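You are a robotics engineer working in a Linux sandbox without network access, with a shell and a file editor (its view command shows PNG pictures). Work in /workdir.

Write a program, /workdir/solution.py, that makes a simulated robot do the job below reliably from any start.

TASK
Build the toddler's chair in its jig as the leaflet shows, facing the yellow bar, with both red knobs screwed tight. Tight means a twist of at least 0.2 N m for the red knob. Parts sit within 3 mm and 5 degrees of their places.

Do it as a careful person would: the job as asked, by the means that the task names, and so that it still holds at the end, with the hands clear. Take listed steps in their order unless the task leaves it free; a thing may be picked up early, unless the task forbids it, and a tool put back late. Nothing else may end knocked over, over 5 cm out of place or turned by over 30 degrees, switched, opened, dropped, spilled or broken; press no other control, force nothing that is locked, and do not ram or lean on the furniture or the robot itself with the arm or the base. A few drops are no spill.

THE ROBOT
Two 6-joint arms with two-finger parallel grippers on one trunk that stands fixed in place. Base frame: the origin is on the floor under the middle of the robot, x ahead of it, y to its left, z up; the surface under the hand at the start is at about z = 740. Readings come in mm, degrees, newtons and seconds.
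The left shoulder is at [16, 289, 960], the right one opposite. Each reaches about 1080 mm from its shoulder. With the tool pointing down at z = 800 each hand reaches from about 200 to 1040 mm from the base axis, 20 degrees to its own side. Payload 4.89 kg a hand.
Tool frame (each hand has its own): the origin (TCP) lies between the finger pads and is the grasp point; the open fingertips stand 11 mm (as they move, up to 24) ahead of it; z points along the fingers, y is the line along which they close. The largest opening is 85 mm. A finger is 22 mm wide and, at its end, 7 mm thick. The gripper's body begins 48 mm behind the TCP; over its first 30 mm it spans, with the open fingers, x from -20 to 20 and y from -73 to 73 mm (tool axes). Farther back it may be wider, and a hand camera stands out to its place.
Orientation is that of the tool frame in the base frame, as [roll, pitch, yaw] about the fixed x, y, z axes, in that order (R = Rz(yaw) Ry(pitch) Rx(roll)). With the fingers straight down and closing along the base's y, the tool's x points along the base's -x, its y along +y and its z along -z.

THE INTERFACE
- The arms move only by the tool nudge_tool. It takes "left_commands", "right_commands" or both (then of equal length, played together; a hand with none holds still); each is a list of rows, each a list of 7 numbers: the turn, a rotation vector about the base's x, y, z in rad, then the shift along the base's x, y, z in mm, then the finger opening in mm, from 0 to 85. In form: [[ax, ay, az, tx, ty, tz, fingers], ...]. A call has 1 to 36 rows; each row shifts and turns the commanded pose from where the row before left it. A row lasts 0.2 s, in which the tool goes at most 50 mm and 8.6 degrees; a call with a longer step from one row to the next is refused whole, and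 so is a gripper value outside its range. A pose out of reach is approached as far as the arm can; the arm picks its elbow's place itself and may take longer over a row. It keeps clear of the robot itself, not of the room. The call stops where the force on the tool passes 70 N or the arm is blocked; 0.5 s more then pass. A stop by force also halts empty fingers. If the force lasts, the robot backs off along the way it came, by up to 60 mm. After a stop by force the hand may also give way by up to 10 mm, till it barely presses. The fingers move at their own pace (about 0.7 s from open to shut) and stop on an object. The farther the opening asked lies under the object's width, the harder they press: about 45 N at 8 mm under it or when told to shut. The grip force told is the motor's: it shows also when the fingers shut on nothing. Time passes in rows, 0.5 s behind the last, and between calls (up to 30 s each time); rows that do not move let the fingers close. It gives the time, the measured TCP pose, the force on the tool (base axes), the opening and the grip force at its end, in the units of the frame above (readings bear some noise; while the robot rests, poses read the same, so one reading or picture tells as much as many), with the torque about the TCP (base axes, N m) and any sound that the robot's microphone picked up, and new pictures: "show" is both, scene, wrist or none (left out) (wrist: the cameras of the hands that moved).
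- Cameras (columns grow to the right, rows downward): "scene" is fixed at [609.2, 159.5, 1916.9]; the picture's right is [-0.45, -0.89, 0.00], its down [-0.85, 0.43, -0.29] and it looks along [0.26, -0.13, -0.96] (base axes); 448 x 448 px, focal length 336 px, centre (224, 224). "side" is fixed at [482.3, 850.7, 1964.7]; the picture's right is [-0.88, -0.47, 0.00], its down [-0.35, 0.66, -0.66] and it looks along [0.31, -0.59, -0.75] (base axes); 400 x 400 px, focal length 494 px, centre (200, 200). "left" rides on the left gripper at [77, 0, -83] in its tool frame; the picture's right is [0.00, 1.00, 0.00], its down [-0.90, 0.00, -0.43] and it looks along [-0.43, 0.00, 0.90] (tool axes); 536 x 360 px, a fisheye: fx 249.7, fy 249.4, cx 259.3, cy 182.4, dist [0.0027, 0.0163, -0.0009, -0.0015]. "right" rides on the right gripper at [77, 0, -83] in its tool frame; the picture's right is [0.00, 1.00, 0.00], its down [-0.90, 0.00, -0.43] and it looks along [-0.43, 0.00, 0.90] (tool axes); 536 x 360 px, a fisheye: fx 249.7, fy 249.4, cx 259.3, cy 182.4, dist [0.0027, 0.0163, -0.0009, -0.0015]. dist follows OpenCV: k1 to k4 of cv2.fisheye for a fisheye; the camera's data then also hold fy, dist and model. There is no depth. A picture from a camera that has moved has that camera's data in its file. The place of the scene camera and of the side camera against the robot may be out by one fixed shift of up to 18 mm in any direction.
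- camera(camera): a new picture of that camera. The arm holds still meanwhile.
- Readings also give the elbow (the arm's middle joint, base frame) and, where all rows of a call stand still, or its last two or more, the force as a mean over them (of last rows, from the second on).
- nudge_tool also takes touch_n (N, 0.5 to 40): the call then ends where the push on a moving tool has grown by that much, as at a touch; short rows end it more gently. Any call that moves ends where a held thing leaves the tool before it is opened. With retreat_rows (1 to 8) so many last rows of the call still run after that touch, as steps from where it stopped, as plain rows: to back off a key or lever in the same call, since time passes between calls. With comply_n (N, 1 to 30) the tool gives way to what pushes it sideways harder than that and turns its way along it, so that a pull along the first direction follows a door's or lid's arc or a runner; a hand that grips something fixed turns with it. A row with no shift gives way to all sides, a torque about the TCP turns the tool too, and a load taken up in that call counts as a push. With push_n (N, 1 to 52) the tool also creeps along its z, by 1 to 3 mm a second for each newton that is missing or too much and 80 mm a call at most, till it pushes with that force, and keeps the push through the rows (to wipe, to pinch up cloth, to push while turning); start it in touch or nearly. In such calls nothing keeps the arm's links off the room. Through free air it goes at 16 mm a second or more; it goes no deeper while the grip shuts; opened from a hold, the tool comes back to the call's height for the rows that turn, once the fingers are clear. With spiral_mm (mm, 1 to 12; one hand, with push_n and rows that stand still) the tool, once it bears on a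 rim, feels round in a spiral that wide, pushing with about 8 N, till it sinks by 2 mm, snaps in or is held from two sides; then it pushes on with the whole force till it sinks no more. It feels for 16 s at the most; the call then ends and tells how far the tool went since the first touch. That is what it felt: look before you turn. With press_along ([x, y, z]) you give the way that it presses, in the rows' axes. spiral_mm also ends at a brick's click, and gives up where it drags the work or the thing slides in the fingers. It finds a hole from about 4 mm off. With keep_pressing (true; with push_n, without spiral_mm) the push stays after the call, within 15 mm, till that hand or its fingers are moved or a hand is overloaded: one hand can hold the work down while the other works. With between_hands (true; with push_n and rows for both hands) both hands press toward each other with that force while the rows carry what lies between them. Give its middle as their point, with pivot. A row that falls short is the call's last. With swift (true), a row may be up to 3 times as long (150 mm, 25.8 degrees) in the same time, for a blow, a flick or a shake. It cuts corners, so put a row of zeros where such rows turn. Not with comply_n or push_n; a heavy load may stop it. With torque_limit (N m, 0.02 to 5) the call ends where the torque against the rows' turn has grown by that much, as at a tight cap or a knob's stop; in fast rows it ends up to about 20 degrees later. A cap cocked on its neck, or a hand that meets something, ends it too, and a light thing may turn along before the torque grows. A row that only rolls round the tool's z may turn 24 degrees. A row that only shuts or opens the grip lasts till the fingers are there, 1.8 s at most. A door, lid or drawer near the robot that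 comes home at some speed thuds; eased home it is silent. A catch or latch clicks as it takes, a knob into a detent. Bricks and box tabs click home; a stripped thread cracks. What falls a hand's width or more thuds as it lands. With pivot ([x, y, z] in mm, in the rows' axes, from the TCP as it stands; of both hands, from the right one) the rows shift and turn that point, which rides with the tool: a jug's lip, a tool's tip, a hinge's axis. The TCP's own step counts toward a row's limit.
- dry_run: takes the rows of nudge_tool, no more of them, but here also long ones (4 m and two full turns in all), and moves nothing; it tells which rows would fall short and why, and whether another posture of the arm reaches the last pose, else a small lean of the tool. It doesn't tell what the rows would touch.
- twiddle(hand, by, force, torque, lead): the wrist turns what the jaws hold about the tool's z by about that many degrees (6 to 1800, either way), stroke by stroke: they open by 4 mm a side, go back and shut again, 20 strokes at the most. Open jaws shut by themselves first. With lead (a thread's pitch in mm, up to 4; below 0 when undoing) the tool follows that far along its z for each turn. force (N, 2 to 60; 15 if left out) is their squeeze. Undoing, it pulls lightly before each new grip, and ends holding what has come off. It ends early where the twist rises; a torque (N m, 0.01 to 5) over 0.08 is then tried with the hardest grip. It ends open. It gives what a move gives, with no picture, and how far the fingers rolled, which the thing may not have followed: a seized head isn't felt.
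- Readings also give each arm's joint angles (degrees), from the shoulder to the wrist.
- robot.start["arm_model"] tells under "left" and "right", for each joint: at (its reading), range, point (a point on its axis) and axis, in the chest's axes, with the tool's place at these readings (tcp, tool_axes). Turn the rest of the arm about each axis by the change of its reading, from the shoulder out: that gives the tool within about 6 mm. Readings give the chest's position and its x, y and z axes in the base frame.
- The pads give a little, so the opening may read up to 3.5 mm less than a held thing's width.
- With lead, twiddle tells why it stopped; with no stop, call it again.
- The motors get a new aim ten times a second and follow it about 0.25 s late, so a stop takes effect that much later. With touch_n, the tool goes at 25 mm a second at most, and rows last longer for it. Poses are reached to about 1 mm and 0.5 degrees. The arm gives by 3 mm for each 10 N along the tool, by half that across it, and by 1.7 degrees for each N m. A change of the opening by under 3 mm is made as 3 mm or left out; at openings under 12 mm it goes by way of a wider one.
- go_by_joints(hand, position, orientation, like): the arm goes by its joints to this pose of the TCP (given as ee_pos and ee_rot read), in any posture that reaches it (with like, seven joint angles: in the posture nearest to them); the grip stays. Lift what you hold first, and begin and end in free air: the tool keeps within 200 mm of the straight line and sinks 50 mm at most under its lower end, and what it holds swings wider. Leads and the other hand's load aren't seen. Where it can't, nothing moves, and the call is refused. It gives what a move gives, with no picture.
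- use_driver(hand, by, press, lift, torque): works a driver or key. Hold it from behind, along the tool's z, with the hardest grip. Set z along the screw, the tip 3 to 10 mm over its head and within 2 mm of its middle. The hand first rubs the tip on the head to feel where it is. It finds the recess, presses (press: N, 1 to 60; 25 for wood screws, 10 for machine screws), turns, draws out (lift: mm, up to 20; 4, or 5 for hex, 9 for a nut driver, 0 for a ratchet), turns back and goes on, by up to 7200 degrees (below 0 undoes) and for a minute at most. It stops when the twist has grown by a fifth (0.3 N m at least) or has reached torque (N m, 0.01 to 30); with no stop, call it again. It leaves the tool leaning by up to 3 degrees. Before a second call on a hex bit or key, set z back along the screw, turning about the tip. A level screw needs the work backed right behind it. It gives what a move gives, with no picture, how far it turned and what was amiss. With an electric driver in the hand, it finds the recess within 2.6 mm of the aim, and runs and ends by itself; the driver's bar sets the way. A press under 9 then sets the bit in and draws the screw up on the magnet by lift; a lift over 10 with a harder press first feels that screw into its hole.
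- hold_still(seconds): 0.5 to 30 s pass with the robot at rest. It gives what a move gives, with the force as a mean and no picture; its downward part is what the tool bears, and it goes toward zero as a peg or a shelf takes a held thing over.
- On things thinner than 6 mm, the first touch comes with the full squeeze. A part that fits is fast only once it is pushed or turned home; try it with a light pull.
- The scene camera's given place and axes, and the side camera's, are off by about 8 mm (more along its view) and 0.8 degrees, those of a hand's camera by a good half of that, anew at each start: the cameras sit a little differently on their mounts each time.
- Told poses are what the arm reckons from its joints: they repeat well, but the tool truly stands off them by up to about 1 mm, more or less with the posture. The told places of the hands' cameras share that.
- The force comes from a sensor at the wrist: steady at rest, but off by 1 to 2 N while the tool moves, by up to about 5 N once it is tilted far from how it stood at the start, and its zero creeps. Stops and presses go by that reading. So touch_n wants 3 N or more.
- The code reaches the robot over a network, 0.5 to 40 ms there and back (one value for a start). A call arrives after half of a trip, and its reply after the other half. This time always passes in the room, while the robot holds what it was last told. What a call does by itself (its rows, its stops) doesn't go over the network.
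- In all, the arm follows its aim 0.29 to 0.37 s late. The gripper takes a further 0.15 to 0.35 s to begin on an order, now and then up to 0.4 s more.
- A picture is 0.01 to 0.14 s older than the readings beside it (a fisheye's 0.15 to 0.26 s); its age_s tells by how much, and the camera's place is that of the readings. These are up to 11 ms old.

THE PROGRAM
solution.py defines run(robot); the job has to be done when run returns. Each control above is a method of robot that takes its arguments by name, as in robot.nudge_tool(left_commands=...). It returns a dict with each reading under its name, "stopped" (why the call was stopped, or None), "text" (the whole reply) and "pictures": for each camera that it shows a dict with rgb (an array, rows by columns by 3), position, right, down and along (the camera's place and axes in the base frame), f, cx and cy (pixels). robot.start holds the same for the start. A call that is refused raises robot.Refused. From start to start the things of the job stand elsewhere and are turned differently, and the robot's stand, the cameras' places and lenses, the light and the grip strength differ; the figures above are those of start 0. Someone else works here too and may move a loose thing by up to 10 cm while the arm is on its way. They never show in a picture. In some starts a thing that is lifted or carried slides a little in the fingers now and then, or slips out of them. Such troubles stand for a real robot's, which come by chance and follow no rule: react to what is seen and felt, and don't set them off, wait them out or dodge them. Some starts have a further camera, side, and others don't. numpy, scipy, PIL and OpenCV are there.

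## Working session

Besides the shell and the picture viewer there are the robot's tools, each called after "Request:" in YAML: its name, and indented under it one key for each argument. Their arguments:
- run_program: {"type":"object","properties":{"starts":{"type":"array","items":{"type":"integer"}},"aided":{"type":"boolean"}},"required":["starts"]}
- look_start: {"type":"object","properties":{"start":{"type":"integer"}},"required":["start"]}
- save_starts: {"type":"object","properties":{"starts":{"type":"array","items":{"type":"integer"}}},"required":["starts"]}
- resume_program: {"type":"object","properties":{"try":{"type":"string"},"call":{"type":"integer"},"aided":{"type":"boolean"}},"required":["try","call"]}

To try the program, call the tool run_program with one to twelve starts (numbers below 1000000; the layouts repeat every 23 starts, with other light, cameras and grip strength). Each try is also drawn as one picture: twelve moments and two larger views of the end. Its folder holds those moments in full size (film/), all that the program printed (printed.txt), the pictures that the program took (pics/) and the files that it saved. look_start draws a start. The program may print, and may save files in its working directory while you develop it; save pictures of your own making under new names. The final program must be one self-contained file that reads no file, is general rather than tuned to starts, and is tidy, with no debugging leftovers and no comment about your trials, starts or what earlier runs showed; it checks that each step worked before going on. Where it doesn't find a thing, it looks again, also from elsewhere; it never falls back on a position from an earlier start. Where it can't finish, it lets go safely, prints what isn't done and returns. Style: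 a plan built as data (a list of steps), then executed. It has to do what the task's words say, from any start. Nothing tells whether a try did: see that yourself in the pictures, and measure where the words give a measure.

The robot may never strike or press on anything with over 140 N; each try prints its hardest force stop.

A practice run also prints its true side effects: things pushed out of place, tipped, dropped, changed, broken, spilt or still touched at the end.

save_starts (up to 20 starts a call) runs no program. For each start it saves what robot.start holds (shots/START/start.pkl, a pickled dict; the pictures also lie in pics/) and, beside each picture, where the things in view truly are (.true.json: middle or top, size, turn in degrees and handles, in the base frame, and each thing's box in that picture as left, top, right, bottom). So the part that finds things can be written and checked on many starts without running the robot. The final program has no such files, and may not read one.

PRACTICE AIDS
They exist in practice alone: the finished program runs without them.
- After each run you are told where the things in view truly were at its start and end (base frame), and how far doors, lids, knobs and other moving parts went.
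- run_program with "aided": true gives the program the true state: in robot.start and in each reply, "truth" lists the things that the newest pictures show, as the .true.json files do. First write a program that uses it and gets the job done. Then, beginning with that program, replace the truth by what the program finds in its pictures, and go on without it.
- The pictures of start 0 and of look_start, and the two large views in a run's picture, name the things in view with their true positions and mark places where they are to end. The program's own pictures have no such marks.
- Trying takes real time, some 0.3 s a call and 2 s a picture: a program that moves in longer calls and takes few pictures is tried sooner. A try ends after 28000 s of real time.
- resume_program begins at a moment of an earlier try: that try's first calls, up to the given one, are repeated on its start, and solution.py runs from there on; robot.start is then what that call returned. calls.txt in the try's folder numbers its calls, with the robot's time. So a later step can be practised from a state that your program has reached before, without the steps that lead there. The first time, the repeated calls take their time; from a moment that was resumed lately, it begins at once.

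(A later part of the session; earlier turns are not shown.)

```bash
cd /workdir && ls . src t runs && wc -l src/* && cat src/a_geom.py src/b_parts.py
```

```text
.:
base.py
build.py
dev.py
dimfit.py
geo1.py
geo2.py
lib.py
m0.pkl
mont.py
old_c_vision.py
pics
py
runs
scn.py
shots
solution.py
src
start0
t
tr.py
v

runs:
003_start22
004_start0
005_start0
006_start0
007_start0
008_start0
009_start0
010_start0
011_start0
012_start0
013_start0
014_start0
015_start0
016_start0
017_start0
017_start10
017_start12
017_start14
017_start2
017_start22

src:
a_geom.py
b_parts.py
c_vision.py
d_arm.py
e_search.py
f_grasp.py
g_plan.py

t:
a1.py
a2.py
col.pkl
col.py
f1.py
f2.py
f3.py
m1.py
p1.py
p2.py
p3.py
  266 src/a_geom.py
   81 src/b_parts.py
  252 src/c_vision.py
   63 src/d_arm.py
   98 src/e_search.py
   76 src/f_grasp.py
  176 src/g_plan.py
 1012 total
import functools
import itertools
import math

import cv2
import numpy as np
from scipy.sparse.csgraph import dijkstra
from scipy.spatial.transform import Rotation

# ---------------------------------------------------------------------------
# Poses (4 x 4 matrices, millimetres and degrees)
# ---------------------------------------------------------------------------

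HANDS = ("left", "right")
UP = np.array([0.0, 0.0, 1.0])


def frame(position=(0, 0, 0), axes=None):
    pose = np.eye(4)
    pose[:3, 3] = position
    if axes is not None:
        pose[:3, :3] = axes
    return pose


def shift(x=0.0, y=0.0, z=0.0):
    return frame((x, y, z))


def turn(axis, degrees):
    i, j = {"x": (1, 2), "y": (2, 0), "z": (0, 1)}[axis]
    c, s = math.cos(math.radians(degrees)), math.sin(math.radians(degrees))
    pose = np.eye(4)
    pose[i, i], pose[i, j], pose[j, i], pose[j, j] = c, -s, s, c
    return pose


def inverse(pose):
    return frame(-pose[:3, :3].T @ pose[:3, 3], pose[:3, :3].T)


def apply(pose, points):
    return np.asarray(points, float) @ pose[:3, :3].T + pose[:3, 3]


def twist(step):
    """The pose of a shift (mm) and a rotation vector (rad)."""
    return frame(step[:3], Rotation.from_rotvec(step[3:]).as_matrix())


def rotation_between(start, end):
    return Rotation.from_matrix(end[:3, :3] @ start[:3, :3].T).as_rotvec()


def gap_between(a, b):
    """Distance and angle between two poses."""
    return np.linalg.norm(a[:3, 3] - b[:3, 3]), math.degrees(np.linalg.norm(rotation_between(a, b)))


def line(start, end, step=8.0, swing=3.0):
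    """Poses on the straight way from start to end, at most step mm and swing degrees apart."""
    distance, angle = gap_between(start, end)
    shares = np.linspace(0, 1, 1 + max(1, math.ceil(max(distance / step, angle / swing))))[:, None]
    poses = np.tile(start, (len(shares), 1, 1))
    poses[:, :3, :3] = Rotation.from_rotvec(shares * rotation_between(start, end)).as_matrix() @ start[:3, :3]
    poses[:, :3, 3] += shares * (end[:3, 3] - start[:3, 3])
    return poses


def along(path, step=8.0, swing=3.0):
    return np.concatenate([path[:1]] + [line(a, b, step, swing)[1:] for a, b in zip(path, path[1:])])


def about(point, rotation):
    """The motion that makes a rotation about a point."""
    return frame(point) @ rotation @ frame(-np.asarray(point, float))


def heading(pose):
    return math.degrees(math.atan2(pose[1, 0], pose[0, 0]))


def lean(pose):
    return math.degrees(math.acos(min(1.0, max(-1.0, pose[2, 2]))))


def other(hand):
    return HANDS[1 - HANDS.index(hand)]


def unit(vectors):
    return vectors / (np.linalg.norm(vectors, axis=-1, keepdims=True) + 1e-12)


def dot(a, b):
    return np.einsum("...k,...k->...", a, b)


def tool_pose(position, azimuth=0.0, tilt=0.0, roll=0.0):
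    """Fingers leaning by tilt from straight down towards azimuth; at roll 0 the camera trails."""
    return frame(position) @ turn("z", azimuth) @ turn("y", 180 - tilt) @ turn("z", roll)


# ---------------------------------------------------------------------------
# Shapes, made of boxes and cylinders
# ---------------------------------------------------------------------------

WOOD, TABLE, GREY, WHITE, YELLOW, RED, METAL, ROBOT, HOLE, UNKNOWN = range(10)


class Solid:
    def __init__(self, pose, half, material, is_round=False, edges=True):
        self.pose, self.half, self.material = pose, np.array(half, float), material
        self.is_round, self.edges = is_round, edges

    def skin(self):
        """Points that cover the surface."""
        xs, ys, zs = (np.linspace(-h, h, 2 + int(h / 3.6)) for h in self.half)
        if self.is_round:
            a = np.linspace(0, 2 * math.pi, 6 + int(self.half[0] * 0.8), endpoint=False)
            ring = self.half[0] * np.c_[np.cos(a), np.sin(a)]
            cap = [(x, y) for x in xs for y in ys if math.hypot(x, y) < self.half[0]]
        else:
            ring = [(x, y) for x in xs for y in ys if x in xs[[0, -1]] or y in ys[[0, -1]]]
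            cap = list(itertools.product(xs[1:-1], ys[1:-1]))
        return apply(self.pose, [(*p, z) for p in ring for z in zs] + [(*p, z) for p in cap for z in zs[[0, -1]]])

    def edge_samples(self, eye, spacing):
        """Points and tangents on the edges, and on the outline of a round side as seen from eye."""
        points, tangents = [], []
        if self.is_round:
            radius, height = self.half[0], self.half[2]
            a = np.linspace(0, 2 * math.pi, max(12, int(9 * radius / spacing)), endpoint=False)
            for z in (-height, height) if self.edges != "sides" else ():
                points.append(np.c_[radius * np.cos(a), radius * np.sin(a), np.full(len(a), z)])
                tangents.append(np.c_[-np.sin(a), np.cos(a), np.zeros(len(a))])
            x, y, _ = apply(inverse(self.pose), eye)
            for side in (-1, 1) if self.material != HOLE else ():
                a = math.atan2(y, x) + side * math.acos(min(1.0, radius / (math.hypot(x, y) + 1e-9)))
                z = stations(height, spacing)
                points.append(np.c_[np.tile([radius * math.cos(a), radius * math.sin(a)], (len(z), 1)), z])
                tangents.append(np.tile(UP, (len(z), 1)))
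        else:
            for axis, signs in itertools.product(range(3), itertools.product((-1, 1), repeat=2)):
                places = stations(self.half[axis], spacing)
                points.append(np.tile(self.half * np.insert(signs, axis, 0), (len(places), 1)))
                points[-1][:, axis] = places
                tangents.append(np.tile(np.eye(3)[axis], (len(places), 1)))
        return apply(self.pose, np.vstack(points)), np.vstack(tangents) @ self.pose[:3, :3].T


def stations(half, spacing):
    """Sample places along an edge, kept off its corners."""
    count = max(1, round((2 * half - 2) / spacing))
    return ((np.arange(count) + 0.5) / count * 2 - 1) * max(half - 1, 0)


def box(x, y, z, material=WOOD, edges=True):
    """A box from its ranges; a single number is a width about zero."""
    ranges = np.array([(-r / 2, r / 2) if np.isscalar(r) else sorted(r) for r in (x, y, z)], float)
    return Solid(frame(ranges.mean(1)), (ranges[:, 1] - ranges[:, 0]) / 2, material, False, edges)


def rod(diameter, z, at=(0, 0), material=WOOD, edges=True):
    half = (diameter / 2, diameter / 2, abs(z[1] - z[0]) / 2)
    return Solid(shift(at[0], at[1], (z[0] + z[1]) / 2), half, material, True, edges)


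class Body:
    """Surface points gathered in bunches, with a ball round each bunch and one round all."""

    def __init__(self, points):
        label = np.unique(np.floor(points / 24), axis=0, return_inverse=True)[1].ravel()
        sizes = np.bincount(label)
        self.points = np.array([np.resize(points[label == k], (sizes.max(), 3)) for k in range(len(sizes))])
        self.centres = (self.points.min(1) + self.points.max(1)) / 2
        self.radii = np.linalg.norm(self.points - self.centres[:, None], axis=2).max(1)
        self.middle = (points.min(0) + points.max(0)) / 2
        self.radius = np.linalg.norm(points - self.middle, axis=1).max()


class Shape:
    def __init__(self, solids, holes=()):
        self.solids, self.holes = list(solids), list(holes)

    def skin(self):
        return np.vstack([solid.skin() for solid in self.solids])

    def body(self):
        return Body(self.skin)

    def edge_samples(self, eye, spacing):
        samples = [solid.edge_samples(eye, spacing) for solid in self.solids + self.holes if solid.edges]
        return tuple(np.vstack(column) for column in zip(*samples))


class Thing:
    """A shape with a pose: in the base frame, or in the tool frame of the hand that holds it."""

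    def __init__(self, kind, pose, shape=None, hand=None):
        self.kind, self.pose, self.shape, self.hand = kind, pose, shape or SHAPES[kind], hand


class Solids:
    """The solids of several (thing, pose) pairs as arrays, for rays and distances."""

    def __init__(self, posed, holes=False):
        rows = [(index, pose @ s.pose, s) for index, (thing, pose) in enumerate(posed)
                for s in (thing.shape.holes if holes else thing.shape.solids)]
        poses = np.array([r[1] for r in rows]).reshape(-1, 4, 4)
        self.owner = np.array([r[0] for r in rows], int)
        self.axes, self.centre = poses[:, :3, :3], poses[:, :3, 3]
        self.half = np.array([r[2].half for r in rows]).reshape(-1, 3)
        self.is_round = np.array([r[2].is_round for r in rows], bool)
        self.material = np.array([r[2].material for r in rows], int)

    def distances(self, points, which=slice(None)):
        """Signed distances, as chosen solids by points; each solid may have points of its own."""
        local = np.abs((points - self.centre[which][:, None]) @ self.axes[which])
        is_round = self.is_round[which]
        local[is_round, :, 0] = np.hypot(local[is_round, :, 0], local[is_round, :, 1])
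        local[is_round, :, 1] = -1e3
        over = local - self.half[which][:, None]
        outside = np.maximum(over, 0)
        return np.sqrt(np.einsum("spk,spk->sp", outside, outside)) + np.minimum(over.max(2), 0)

    def clearances(self, body, poses, limit):
        """How far the body stays from all solids at each pose, up to limit."""
        result = np.full(len(poses), float(limit))
        axes, places = poses[:, :3, :3].transpose(0, 2, 1), poses[:, None, :3, 3]
        solid, pose = np.nonzero(self.distances((body.middle @ axes) + places[:, 0]) < body.radius + limit)
        pair, bunch = np.nonzero(self.distances(body.centres @ axes[pose] + places[pose], solid) < body.radii + limit)
        solid, pose = solid[pair], pose[pair]
        np.minimum.at(result, pose, self.distances(body.points[bunch] @ axes[pose] + places[pose], solid).min(1))
        return result

    def cast(self, eye, rays):
        """For each ray: distance of the first hit, its solid (-1 for none) and how far the face looks up."""
        best, index, facing = np.full(len(rays), np.inf), np.full(len(rays), -1), np.zeros(len(rays))
        towards = self.centre - eye
        ahead = rays @ towards.T
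        size = np.einsum("sk,sk->s", self.half, self.half)
        near = np.einsum("sk,sk->s", towards, towards) - np.maximum(ahead, 0) ** 2 < size
        for s in np.flatnonzero(near.any(0)):
            which = np.flatnonzero(near[:, s])
            origin, d = -towards[s] @ self.axes[s], rays[which] @ self.axes[s]
            d[np.abs(d) < 1e-9] = 1e-9
            t0, t1 = (-self.half[s] - origin) / d, (self.half[s] - origin) / d
            enter, leave = np.minimum(t0, t1), np.maximum(t0, t1)
            if self.is_round[s]:
                a, b = d[:, 0] ** 2 + d[:, 1] ** 2, d[:, :2] @ origin[:2]
                disc = b * b - a * (origin[:2] @ origin[:2] - self.half[s, 0] ** 2)
                root = np.sqrt(np.maximum(disc, 0))
                enter[:, :2] = np.where(disc > 0, (-b - root) / a, np.inf)[:, None]
                leave[:, :2] = ((-b + root) / a)[:, None]
            face, t = enter.argmax(1), enter.max(1)
            hit = (t < leave.min(1)) & (t > 0) & (t < best[which])
            up = -np.sign(d[np.arange(len(d)), face]) * self.axes[s][2, face]
            if self.is_round[s]:
                side = (origin[:2] + np.where(hit, t, 0)[:, None] * d[:, :2]) @ self.axes[s][2, :2] / self.half[s, 0]
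                up = np.where(face < 2, side, up)
            which = which[hit]
            best[which], index[which], facing[which] = t[hit], s, up[hit]
        return best, index, facing


# ---------------------------------------------------------------------------
# The kit. Each part has z up and its origin in the middle of its underside.
# The jig's x points from the yellow bar to the chair's back.
# ---------------------------------------------------------------------------

TABLE_Z = 740.0
LEG_SPOTS = [(70, 85), (70, -85), (-70, 85), (-70, -85)]
BACK_X, POST_Y, SPINDLE_Y = 101.0, (96.0, -96.0), (48.0, 0.0, -48.0)
SEAT_X = 10.0
RACK_SOCKETS = ([("leg", shift(-36, y, 8)) for y in (130, 64, -2, -68)]
                + [("post", shift(36, y, 7)) for y in (130, 64)]
                + [("spindle", shift(36, y, 7)) for y in (-7, -69, -131)])


def bore(diameter, z, at=(0, 0)):
    return rod(diameter, z, at, HOLE)


SHAPES = {
    "leaflet": Shape([Solid(turn("y", 30) @ shift(1.5, 0, 153), (1.5, 215, 153), WHITE),
                      box((2, 150), 426, (0, 1), WHITE, False)]),
    "jig": Shape([box(200, 236, (0, 26), GREY), box((-116, -100), 120, (0, 28), YELLOW)],
                 [bore(29, (6, 26), at) for at in LEG_SPOTS]),
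    "rack": Shape([box((-60, 59), (-160, 156), (0, 22), WHITE), box((-118, -60), (-160, -108), (0, 22), WHITE)]),
    "stand": Shape([box(174, (44, 58), (0, 22), WHITE), box(174, (-58, -44), (0, 22), WHITE),
                    box(60, 88, (0, 3), METAL, False)]),
    "leg": Shape([rod(28, (0, 50)), rod(22, (50, 133.5)), rod(15, (133.5, 149.5))]),
    "side": Shape([box(180, 36, (0, 8)), box((12.5, 90), 36, (8, 16)), box((-90, -12.5), 36, (8, 16))],
                  [bore(23, (0, 16), (x, 0)) for x in (-70, 70)]),
    "cross": Shape([box(226, 24, (8, 16)), box(133, 24, (0, 8)), box((103.5, 113), 24, (0, 8)),
                    box((-113, -103.5), 24, (0, 8))]),
    "seat": Shape([box(220, 232, (0, 16))],
                  [bore(15.5, (0, 16), (x - SEAT_X, y)) for x, y in LEG_SPOTS]
                  + [bore(10.4, (0, 16), (BACK_X - SEAT_X, y)) for y in SPINDLE_Y]
                  + [Solid(shift(BACK_X - SEAT_X, y, 8), (7.4, 7.4, 8), HOLE) for y in POST_Y]),
    "post": Shape([box(14, 14, (0, 15)), box(22, 22, (15, 165)), rod(13, (165, 197)),
                   rod(5.5, (197, 211), material=METAL)]),
    "spindle": Shape([rod(10, (1, 15)), rod(15.4, (15, 40)), rod(17, (40, 65), edges="sides"),
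                      rod(17.8, (65, 115), edges="sides"), rod(17, (115, 140), edges="sides"),
                      rod(15.4, (140, 165)), rod(10, (165, 179))]),
    "rail": Shape([box(232, 24, (0, 34))],
                  [bore(14, (0, 34), (x, 0)) for x in POST_Y] + [bore(11, (0, 15), (x, 0)) for x in SPINDLE_Y]),
    "knob": Shape([rod(27, (3, 18), material=RED, edges="sides"), rod(21, (0, 3), material=RED),
                   rod(21, (18, 22), material=RED, edges=False), rod(15, (22, 25), material=RED)]),
}
KIT = {"seat": 1, "leg": 4, "post": 2, "spindle": 3, "side": 2, "cross": 1, "rail": 1, "knob": 2}
PEGS, BARS = ("leg", "post", "spindle"), ("side", "cross", "rail")
SYMMETRY = {"leg": 24, "side": 2, "cross": 2, "seat": 1, "spindle": 24, "post": 4, "rail": 2, "knob": 24}


def pad_tip(opening):
    """How far the fingertips stand ahead of the TCP."""
    return math.sqrt(57.15 ** 2 - (opening / 2 - 5.3) ** 2) - 32.6


def link(start, end, width, side):
    """A gripper link between two (y, z) points of the tool frame."""
    (y0, z0), (y1, z1) = start, end
    slope = math.degrees(math.atan2(z1 - z0, side * (y1 - y0)))
    pose = shift(0, side * (y0 + y1) / 2, (z0 + z1) / 2) @ turn("x", slope)
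    return Solid(pose, (width / 2, math.hypot(y1 - y0, z1 - z0) / 2 + 4, 6.5), ROBOT)


@functools.lru_cache(maxsize=None)
def gripper_shape(opening):
    """The gripper with its camera, in the tool frame."""
    y, tip = opening / 2, pad_tip(opening)
    heel, openings = tip - 37.5, (0, 25, 40, 85)
    knuckle = np.interp(opening, openings, (56, 61, 62.5, 63)), -np.interp(opening, openings, (67, 74, 78, 90))
    solids = [box(36, 44, (-70, -48), ROBOT), box(40, 86, (-105, -64), ROBOT), rod(76, (-200, -104), material=ROBOT),
              box((-57, -30), 34, (-125, -83), ROBOT),
              Solid(shift(82, 0, -100) @ turn("y", -25), (14, 17, 13), ROBOT),
              Solid(shift(53, 0, -118) @ turn("y", -25), (18, 12, 5), ROBOT)]
    for side in (-1, 1):
        solids += [box(22, (side * y, side * (y + 7)), (heel, tip), ROBOT),
                   box(20, (side * (y + 7), side * (y + 13)), (heel, tip - 6), ROBOT),
                   link((y + 7, heel - 4), (y + 27, heel - 12), 29, side),
                   link((y + 27, heel - 12), knuckle, 29, side), link((y + 7, heel - 7), (13, -85), 40, side)]
    return Shape(solids)
```

```bash
cd /workdir && cat src/c_vision.py src/d_arm.py
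```

```text
# ---------------------------------------------------------------------------
# Vision: the edges of the shapes are fitted to the colour edges of pictures
# ---------------------------------------------------------------------------

# Ranges of log red/green, log blue/green and log green, counted from the colour of the table.
LOOKS = {WOOD: ((0.72, 1.3), (-0.95, -0.03), (-1.0, 9)), TABLE: ((-9, 0.28), (-0.2, 0.08), (-1.8, 0.7)),
         GREY: ((0.33, 0.7), (0.07, 0.3), (-1.4, 0.4)), WHITE: ((0.55, 0.95), (-0.05, 0.25), (0.0, 9)),
         YELLOW: ((0.6, 1.3), (-9, -0.95), (-0.7, 9)), RED: ((1.45, 9), (-0.6, 0.3), (-3, 1))}
LOOK_SLACK = (0.1, 0.06, 0.4)


class Offset:
    """A small unknown pose: of a tool against its told pose, or of a camera against its told place."""

    def __init__(self):
        self.pose = np.eye(4)


class Camera(Offset):
    table_colour = None


class View:
    """One picture of a hand's camera, with the told tool poses, their offsets and the robot's shape at that moment."""

    def __init__(self, picture, hand, camera, tools, offsets, robot):
        self.picture, self.hand, self.camera = picture, hand, camera
        self.tools, self.offsets, self.robot = tools, offsets, robot
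        axes = np.array([picture["right"], picture["down"], picture["along"]], float).T
        self.mount = inverse(tools[hand]) @ frame(picture["position"], Rotation.from_matrix(axes).as_matrix())
        self.light = cv2.GaussianBlur((np.asarray(picture["rgb"], np.float32) / 255) ** 2.2, (0, 0), 0.6)
        red, green, blue = np.log(self.light + 0.004).transpose(2, 0, 1)
        self.colour = np.dstack([red - green, blue - green, green])

    def likeness(self):
        """How much each pixel looks like each material."""
        colour = self.colour - self.camera.table_colour
        burnt = self.light[..., 1] > 0.97
        colour[burnt, 1] = np.minimum(colour[burnt, 1], -0.04)
        likeness = np.ones(colour.shape[:2] + (UNKNOWN + 1,), np.float32)
        for material, ranges in LOOKS.items():
            low, high = np.array(ranges, np.float32).T
            beyond = np.maximum(np.maximum(low - colour, colour - high), 0) / np.float32(LOOK_SLACK)
            likeness[..., material] = np.exp(-dot(beyond, beyond))
        return likeness

    def tool(self, hand):
        return np.eye(4) if hand is None else self.tools[hand] @ self.offsets[hand].pose

    def eye(self):
        return self.tool(self.hand) @ self.mount @ self.camera.pose

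    def pose_of(self, thing):
        return self.tool(thing.hand) @ thing.pose

    def bend(self, angle):
        return angle * np.polyval([*self.picture["dist"][::-1], 1.0], np.minimum(angle, 1.5) ** 2)

    def project(self, points):
        p, local = self.picture, apply(inverse(self.eye()), points)
        radius = np.hypot(local[..., 0], local[..., 1]) + 1e-9
        scale = self.bend(np.arctan2(radius, local[..., 2])) / radius
        return local[..., :2] * scale[..., None] * (p["f"], p["fy"]) + (p["cx"], p["cy"])

    def rays(self, pixels):
        p, angles = self.picture, np.linspace(0, 1.5, 150)
        flat = (pixels - (p["cx"], p["cy"])) / (p["f"], p["fy"])
        angle = np.interp(np.linalg.norm(flat, axis=-1), self.bend(angles), angles)[..., None]
        return np.concatenate([np.sin(angle) * unit(flat), np.cos(angle)], -1) @ self.eye()[:3, :3].T

    def covers(self, pixels, margin=4):
        (height, width), x, y = self.light.shape[:2], pixels[..., 0], pixels[..., 1]
        in_circle = np.hypot(x - self.picture["cx"], y - self.picture["cy"]) < 1.04 * self.picture["f"] - margin
        return in_circle & (x >= margin) & (y >= margin) & (x < width - 1 - margin) & (y < height - 1 - margin)

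    def looks_like(self, pixels, material):
        height, width = self.light.shape[:2]
        x, y = np.clip(pixels[..., 0] + 0.5, 0, width - 1), np.clip(pixels[..., 1] + 0.5, 0, height - 1)
        return self.likeness[y.astype(int), x.astype(int), material]


def sample(image, pixels):
    """The image at a two-dimensional array of pixels."""
    return cv2.remap(image, np.asarray(pixels, np.float32), None, cv2.INTER_LINEAR, borderMode=cv2.BORDER_REPLICATE)


class Expected:
    """What a view should show, given the things that are known."""

    def __init__(self, view, things):
        self.things = list(things) + view.robot
        posed = [(thing, view.pose_of(thing)) for thing in self.things]
        self.solids, self.holes = Solids(posed), Solids(posed, holes=True)
        self.eye = view.eye()[:3, 3]

    def along(self, rays):
        """Distance, index of the thing, material and shade that each ray meets."""
        distance, index, facing = self.solids.cast(self.eye, rays)
        owner = np.where(index < 0, -1, self.solids.owner[index])
        material = np.where(index < 0, UNKNOWN, self.solids.material[index])
        points = self.eye + rays * (np.minimum(distance, 1e5)[:, None] + 0.05)
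        for thing in np.intersect1d(owner, self.holes.owner):
            which = np.flatnonzero(owner == thing)
            material[which[self.holes.distances(points[which], self.holes.owner == thing).min(0) < 0]] = HOLE
        return distance, owner, material, np.where(material == HOLE, -2.0, facing)


class Edges:
    """Samples of those edges of a thing that a view should show clearly, and where the picture has them."""

    def __init__(self, view, thing, expected):
        self.view, self.thing = view, thing
        pose, eye, focal = view.pose_of(thing), expected.eye, view.picture["f"]
        spacing = 4 * max(np.linalg.norm(apply(pose, thing.shape.body.middle) - eye), 110) / focal
        local, tangents = thing.shape.edge_samples(apply(inverse(pose), eye), min(spacing, 8.0))
        keep = view.covers(view.project(apply(pose, local)))
        local, tangents = local[keep], tangents[keep] @ pose[:3, :3].T
        points = apply(pose, local)
        distance, rays = np.linalg.norm(points - eye, axis=1), unit(points - eye)
        across = unit(np.cross(rays, tangents))
        probes = unit(rays + np.array([-1.2, 1.2, -3.2, 3.2])[:, None, None] / focal * across).reshape(-1, 3)
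        far, owner, material, shade = (a.reshape(4, -1) for a in expected.along(probes))
        own, slack = owner[:2] == expected.things.index(thing), 5 + 5 * distance / focal
        on_hole = (material[:2] == HOLE).any(0)
        by_shade = (material[0] == material[1]) | on_hole
        keep = (far[:2] > distance - slack).all(0) & (own & (far[:2] < distance + slack)).any(0)
        keep &= ((material[:2] == material[2:]) & (np.abs(shade[:2] - shade[2:]) < 0.5)).all(0)
        keep &= (material != ROBOT).all(0) & (own.all(0) | ~on_hole)
        keep &= ~by_shade | (np.abs(shade[1] - shade[0]) > 0.5)
        self.local, self.materials, self.on_hole = local[keep], material[:2, keep], on_hole[keep]
        self.brighter = np.where(by_shade, np.sign(shade[1] - shade[0]), 0)[keep]
        self.is_crease = (own.all(0) & (material[0] == material[1]))[keep]
        self.found, self.weight = view.project(points[keep]), np.zeros(keep.sum())
        way = unit(view.project(points[keep] + 0.1 * tangents[keep]) - self.found)
        self.normal = np.c_[-way[:, 1], way[:, 0]]
        self.normal *= np.sign(dot(view.project(points[keep] + 0.1 * across[keep]) - self.found, self.normal))[:, None]

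    def points(self):
        return apply(self.view.pose_of(self.thing), self.local)

    def merit(self, pixels):
        """How much the picture looks like each sample's edge at these pixels (places by samples)."""
        before, behind = pixels - 2.3 * self.normal, pixels + 2.3 * self.normal
        change = np.sqrt(sample(self.view.light, behind)) - np.sqrt(sample(self.view.light, before))
        contrast = np.where(self.brighter == 0, np.linalg.norm(change, axis=-1), 0.58 * self.brighter * change.sum(-1))
        fits = [0.12 + 0.88 * self.view.looks_like(side, material) for side, material in zip((before, behind), self.materials)]
        return np.sqrt(np.clip(contrast / 0.25, 0, 1)) * fits[0] * fits[1]

    def match(self, reach):
        """Find the picture's edge within reach pixels of each sample."""
        pixels = self.view.project(self.points())
        offsets = np.arange(-reach - 1.5, reach + 1.51, 0.5)
        lines = pixels + offsets[:, None, None] * self.normal
        profile = sum(sample(self.view.light, lines + k * self.normal[:, ::-1] * (1, -1)) for k in (-1, 0, 1))
        rise, offsets = np.linalg.norm(profile[4:] - profile[:-4], axis=2), offsets[3:-3]
        before, here, behind = rise[:-2], rise[1:-1], rise[2:]
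        merit = np.where((here >= before) & (here > behind), self.merit(lines[3:-3]), 0)
        best = (merit * np.exp(-0.5 * (offsets[:, None] / reach) ** 2)).argmax(0), np.arange(len(pixels))
        summit = np.clip((before - behind) / np.minimum(before - 2 * here + behind, -1e-6), -1, 1)[best]
        self.found = pixels + (offsets[best[0]] + 0.25 * summit)[:, None] * self.normal
        self.weight = np.clip((merit[best] - 0.2) / 0.5, 0, 1) * np.where(self.is_crease, 0.5, 1.0)

    def misses(self):
        return dot(self.view.project(self.points()) - self.found, self.normal)

    def confirmed(self):
        return (np.abs(self.misses()) < 1.3) & (self.weight > 0.05)

    def movers(self):
        """What moves these samples in the picture: (owner, its pivot in the base frame, sign)."""
        view, thing = self.view, self.thing
        movers = [(thing, view.tool(thing.hand) @ pivot_of(thing), 1), (view.camera, view.tool(view.hand) @ view.mount, -1),
                  (view.offsets[view.hand], view.tools[view.hand], -1)]
        return movers + ([(view.offsets[thing.hand], view.tools[thing.hand], 1)] if thing.hand else [])


def edges_of(views, chosen, things):
    expected = [Expected(view, things) for view in views]
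    edges = [Edges(view, thing, scene) for view, scene in zip(views, expected) for thing in chosen]
    return [e for e in edges if len(e.local)]


def support(edges, thing):
    """The share of a thing's edge samples that the pictures confirm, and their number."""
    confirmed = np.concatenate([e.confirmed() for e in edges if e.thing is thing] + [[]])
    return confirmed.sum() / (len(confirmed) + 3), len(confirmed)


def pivot_of(owner):
    """A loose thing turns about its middle and the base's axes, all else about the frame that carries it."""
    is_loose = isinstance(owner, Thing) and owner.hand is None
    return frame(apply(owner.pose, owner.shape.body.middle)) if is_loose else np.eye(4)


def spreads(x=0.0, y=0.0, z=0.0, roll=0.0, pitch=0.0, yaw=0.0):
    """How far a pose may be off along and about its pivot's axes; zero holds it fixed."""
    return np.array([x, y, z, *np.radians([roll, pitch, yaw])])


def fit(views, chosen, free, things, reaches=(7, 4, 2.5)):
    """Move the poses in free (owner: spreads) till the chosen things match the views; returns their edges."""
    columns = {owner: slice(6 * k, 6 * k + 6) for k, owner in enumerate(free)}
    sigma = np.concatenate(list(free.values()))
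    moved, edges = np.zeros(len(sigma)), []
    for reach in reaches:
        edges = edges_of(views, chosen, things)
        for e in edges:
            e.match(reach)
        for scale in (0.6, 0.35, 0.2):
            system, pull = np.eye(len(sigma)), -moved
            for e in edges:
                points = e.points()
                nudged = e.view.project(points + 0.02 * np.vstack([np.zeros(3), np.eye(3)])[:, None])
                slope, miss = dot(nudged[1:] - nudged[0], e.normal).T / 0.02, dot(nudged[0] - e.found, e.normal)
                jacobian = np.zeros((len(points), len(sigma)))
                for owner, pivot, sign in e.movers():
                    if owner in columns:
                        own = sign * slope @ pivot[:3, :3]
                        jacobian[:, columns[owner]] += np.c_[own, np.cross(apply(inverse(pivot), points), own)]
                weight = e.weight / (1 + (miss / max(0.9, scale * reach)) ** 2) ** 2
                jacobian *= sigma
                system += jacobian.T @ (weight[:, None] * jacobian)
                pull -= jacobian.T @ (weight * miss)
            step = np.linalg.solve(system, pull)
            moved += step
            for owner in free:
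                pivot = pivot_of(owner)
                owner.pose = pivot @ twist((step * sigma)[columns[owner]]) @ inverse(pivot) @ owner.pose
    return edges


def sweep(views, thing, things, steps):
    """Move the thing by the step (shift and rotation vector about its pivot) that suits the pictures best."""
    pivot = pivot_of(thing)
    moves = np.tile(np.eye(4), (len(steps), 1, 1))
    moves[:, :3, :3], moves[:, :3, 3] = Rotation.from_rotvec(steps[:, 3:]).as_matrix(), steps[:, :3]
    poses, score = pivot @ moves @ inverse(pivot) @ thing.pose, np.zeros(len(steps))
    for e in edges_of(views, [thing], things):
        for start in range(0, len(poses), 1000):
            placed = e.view.tool(thing.hand) @ poses[start:start + 1000]
            pixels = e.view.project(e.local @ placed[:, :3, :3].transpose(0, 2, 1) + placed[:, None, :3, 3])
            score[start:start + 1000] += (e.merit(pixels) * e.view.covers(pixels)).sum(1)
    thing.pose = poses[score.argmax()]


def grid(extent, step):
    """All steps within extent (spreads) at the given spacing."""
    axes = [np.linspace(-e, e, 1 + 2 * round(e / s)) if e else [0.0] for e, s in zip(extent, step)]
    return np.array(list(itertools.product(*axes)))


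# ---------------------------------------------------------------------------
# The arms: where their links lie for a pose of the tool
# ---------------------------------------------------------------------------

SHOULDER = {"left": np.array([60.0, 420.0, 960.0]), "right": np.array([60.0, -420.0, 960.0])}
UPPER_ARM, FOREARM, WRIST_OFFSET, WRIST_LINK, TOOL_LENGTH = 425.0, 392.0, 134.0, 100.0, 242.0


class Postures:
    """The arm of one hand at each of several tool poses; spare is positive where the pose is within reach."""

    def __init__(self, hand, poses):
        poses = np.asarray(poses).reshape(-1, 4, 4)
        side, shoulder = (1 if hand == "left" else -1), SHOULDER[hand]
        x, z = poses[:, :3, 0], poses[:, :3, 2]
        wrist = poses[:, :3, 3] - TOOL_LENGTH * z
        out = wrist - shoulder
        radius = np.maximum(np.hypot(out[:, 0], out[:, 1]), WRIST_OFFSET + 1)
        swing = np.arctan2(out[:, 1], out[:, 0]) + side * np.arcsin(WRIST_OFFSET / radius)
        ahead = np.c_[np.cos(swing), np.sin(swing), np.zeros(len(swing))]
        normal = np.cross(UP, ahead)
        hinge = unit(np.cross(z, normal))
        bend = wrist - WRIST_LINK * hinge
        forearm_end = bend + side * WRIST_OFFSET * normal
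        forward, rise = dot(forearm_end - shoulder, ahead), forearm_end[:, 2] - shoulder[2]
        stretch = np.hypot(forward, rise)
        cosine = (stretch ** 2 + UPPER_ARM ** 2 - FOREARM ** 2) / (2 * stretch * UPPER_ARM)
        upper = np.arctan2(forward, rise) - np.arccos(np.clip(cosine, -1, 1))
        elbow = shoulder + UPPER_ARM * (np.sin(upper)[:, None] * ahead + np.cos(upper)[:, None] * UP)
        pitch = np.degrees(np.arctan2(dot(forearm_end - elbow, ahead), (forearm_end - elbow)[:, 2])
                           + np.arctan2(hinge[:, 2], dot(hinge, ahead)))
        sideways = np.degrees(np.arcsin(np.clip(dot(z, normal), -1, 1)))
        roll = np.degrees(np.arccos(np.clip(dot(-hinge, x), -1, 1)))
        self.spare = np.min([UPPER_ARM + FOREARM - 4 - stretch, stretch - 280, radius - 260, 3 * (168 - roll),
                             4 * (72 - np.abs(sideways)), 3 * (pitch + 55), 3 * (262 - pitch)], 0)
        inward = -side * normal
        self.links = [(shoulder + 138 * inward, elbow + 138 * inward, 62), (elbow, elbow + 138 * inward, 62),
                      (elbow, forearm_end, 44), (forearm_end - 45 * inward, bend, 52),
                      (bend - 15 * hinge, wrist, 45), (wrist - 20 * z, wrist + 60 * z, 42)]

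    def clearances(self, solids, limit):
        """How far the links from the elbow on stay from the solids at each pose, up to limit."""
        result = np.full(len(self.spare), float(limit))
        for start, end, radius in self.links[1:]:
            length = np.linalg.norm(end[0] - start[0])
            near = (solids.distances((start + end) / 2) < length / 2 + radius + limit).any(1)
            if near.any():
                balls = start + np.linspace(0, 1, 2 + int(length / 25))[:, None, None] * (end - start)
                gaps = solids.distances(balls.reshape(-1, 3), near).min(0).reshape(balls.shape[:2])
                result = np.minimum(result, gaps.min(0) - radius)
        return result

    def shape(self):
        """The links at the first pose."""
        solids = []
        for start, end, radius in self.links:
            z = unit(end[0] - start[0])
            x = unit(np.cross(z, (0.3, 0.5, 0.8)))
            pose = frame((start[0] + end[0]) / 2, np.c_[x, np.cross(z, x), z])
            solids.append(Solid(pose, (radius, radius, np.linalg.norm(end[0] - start[0]) / 2 + 0.7 * radius), ROBOT, True))
        return Shape(solids)
```

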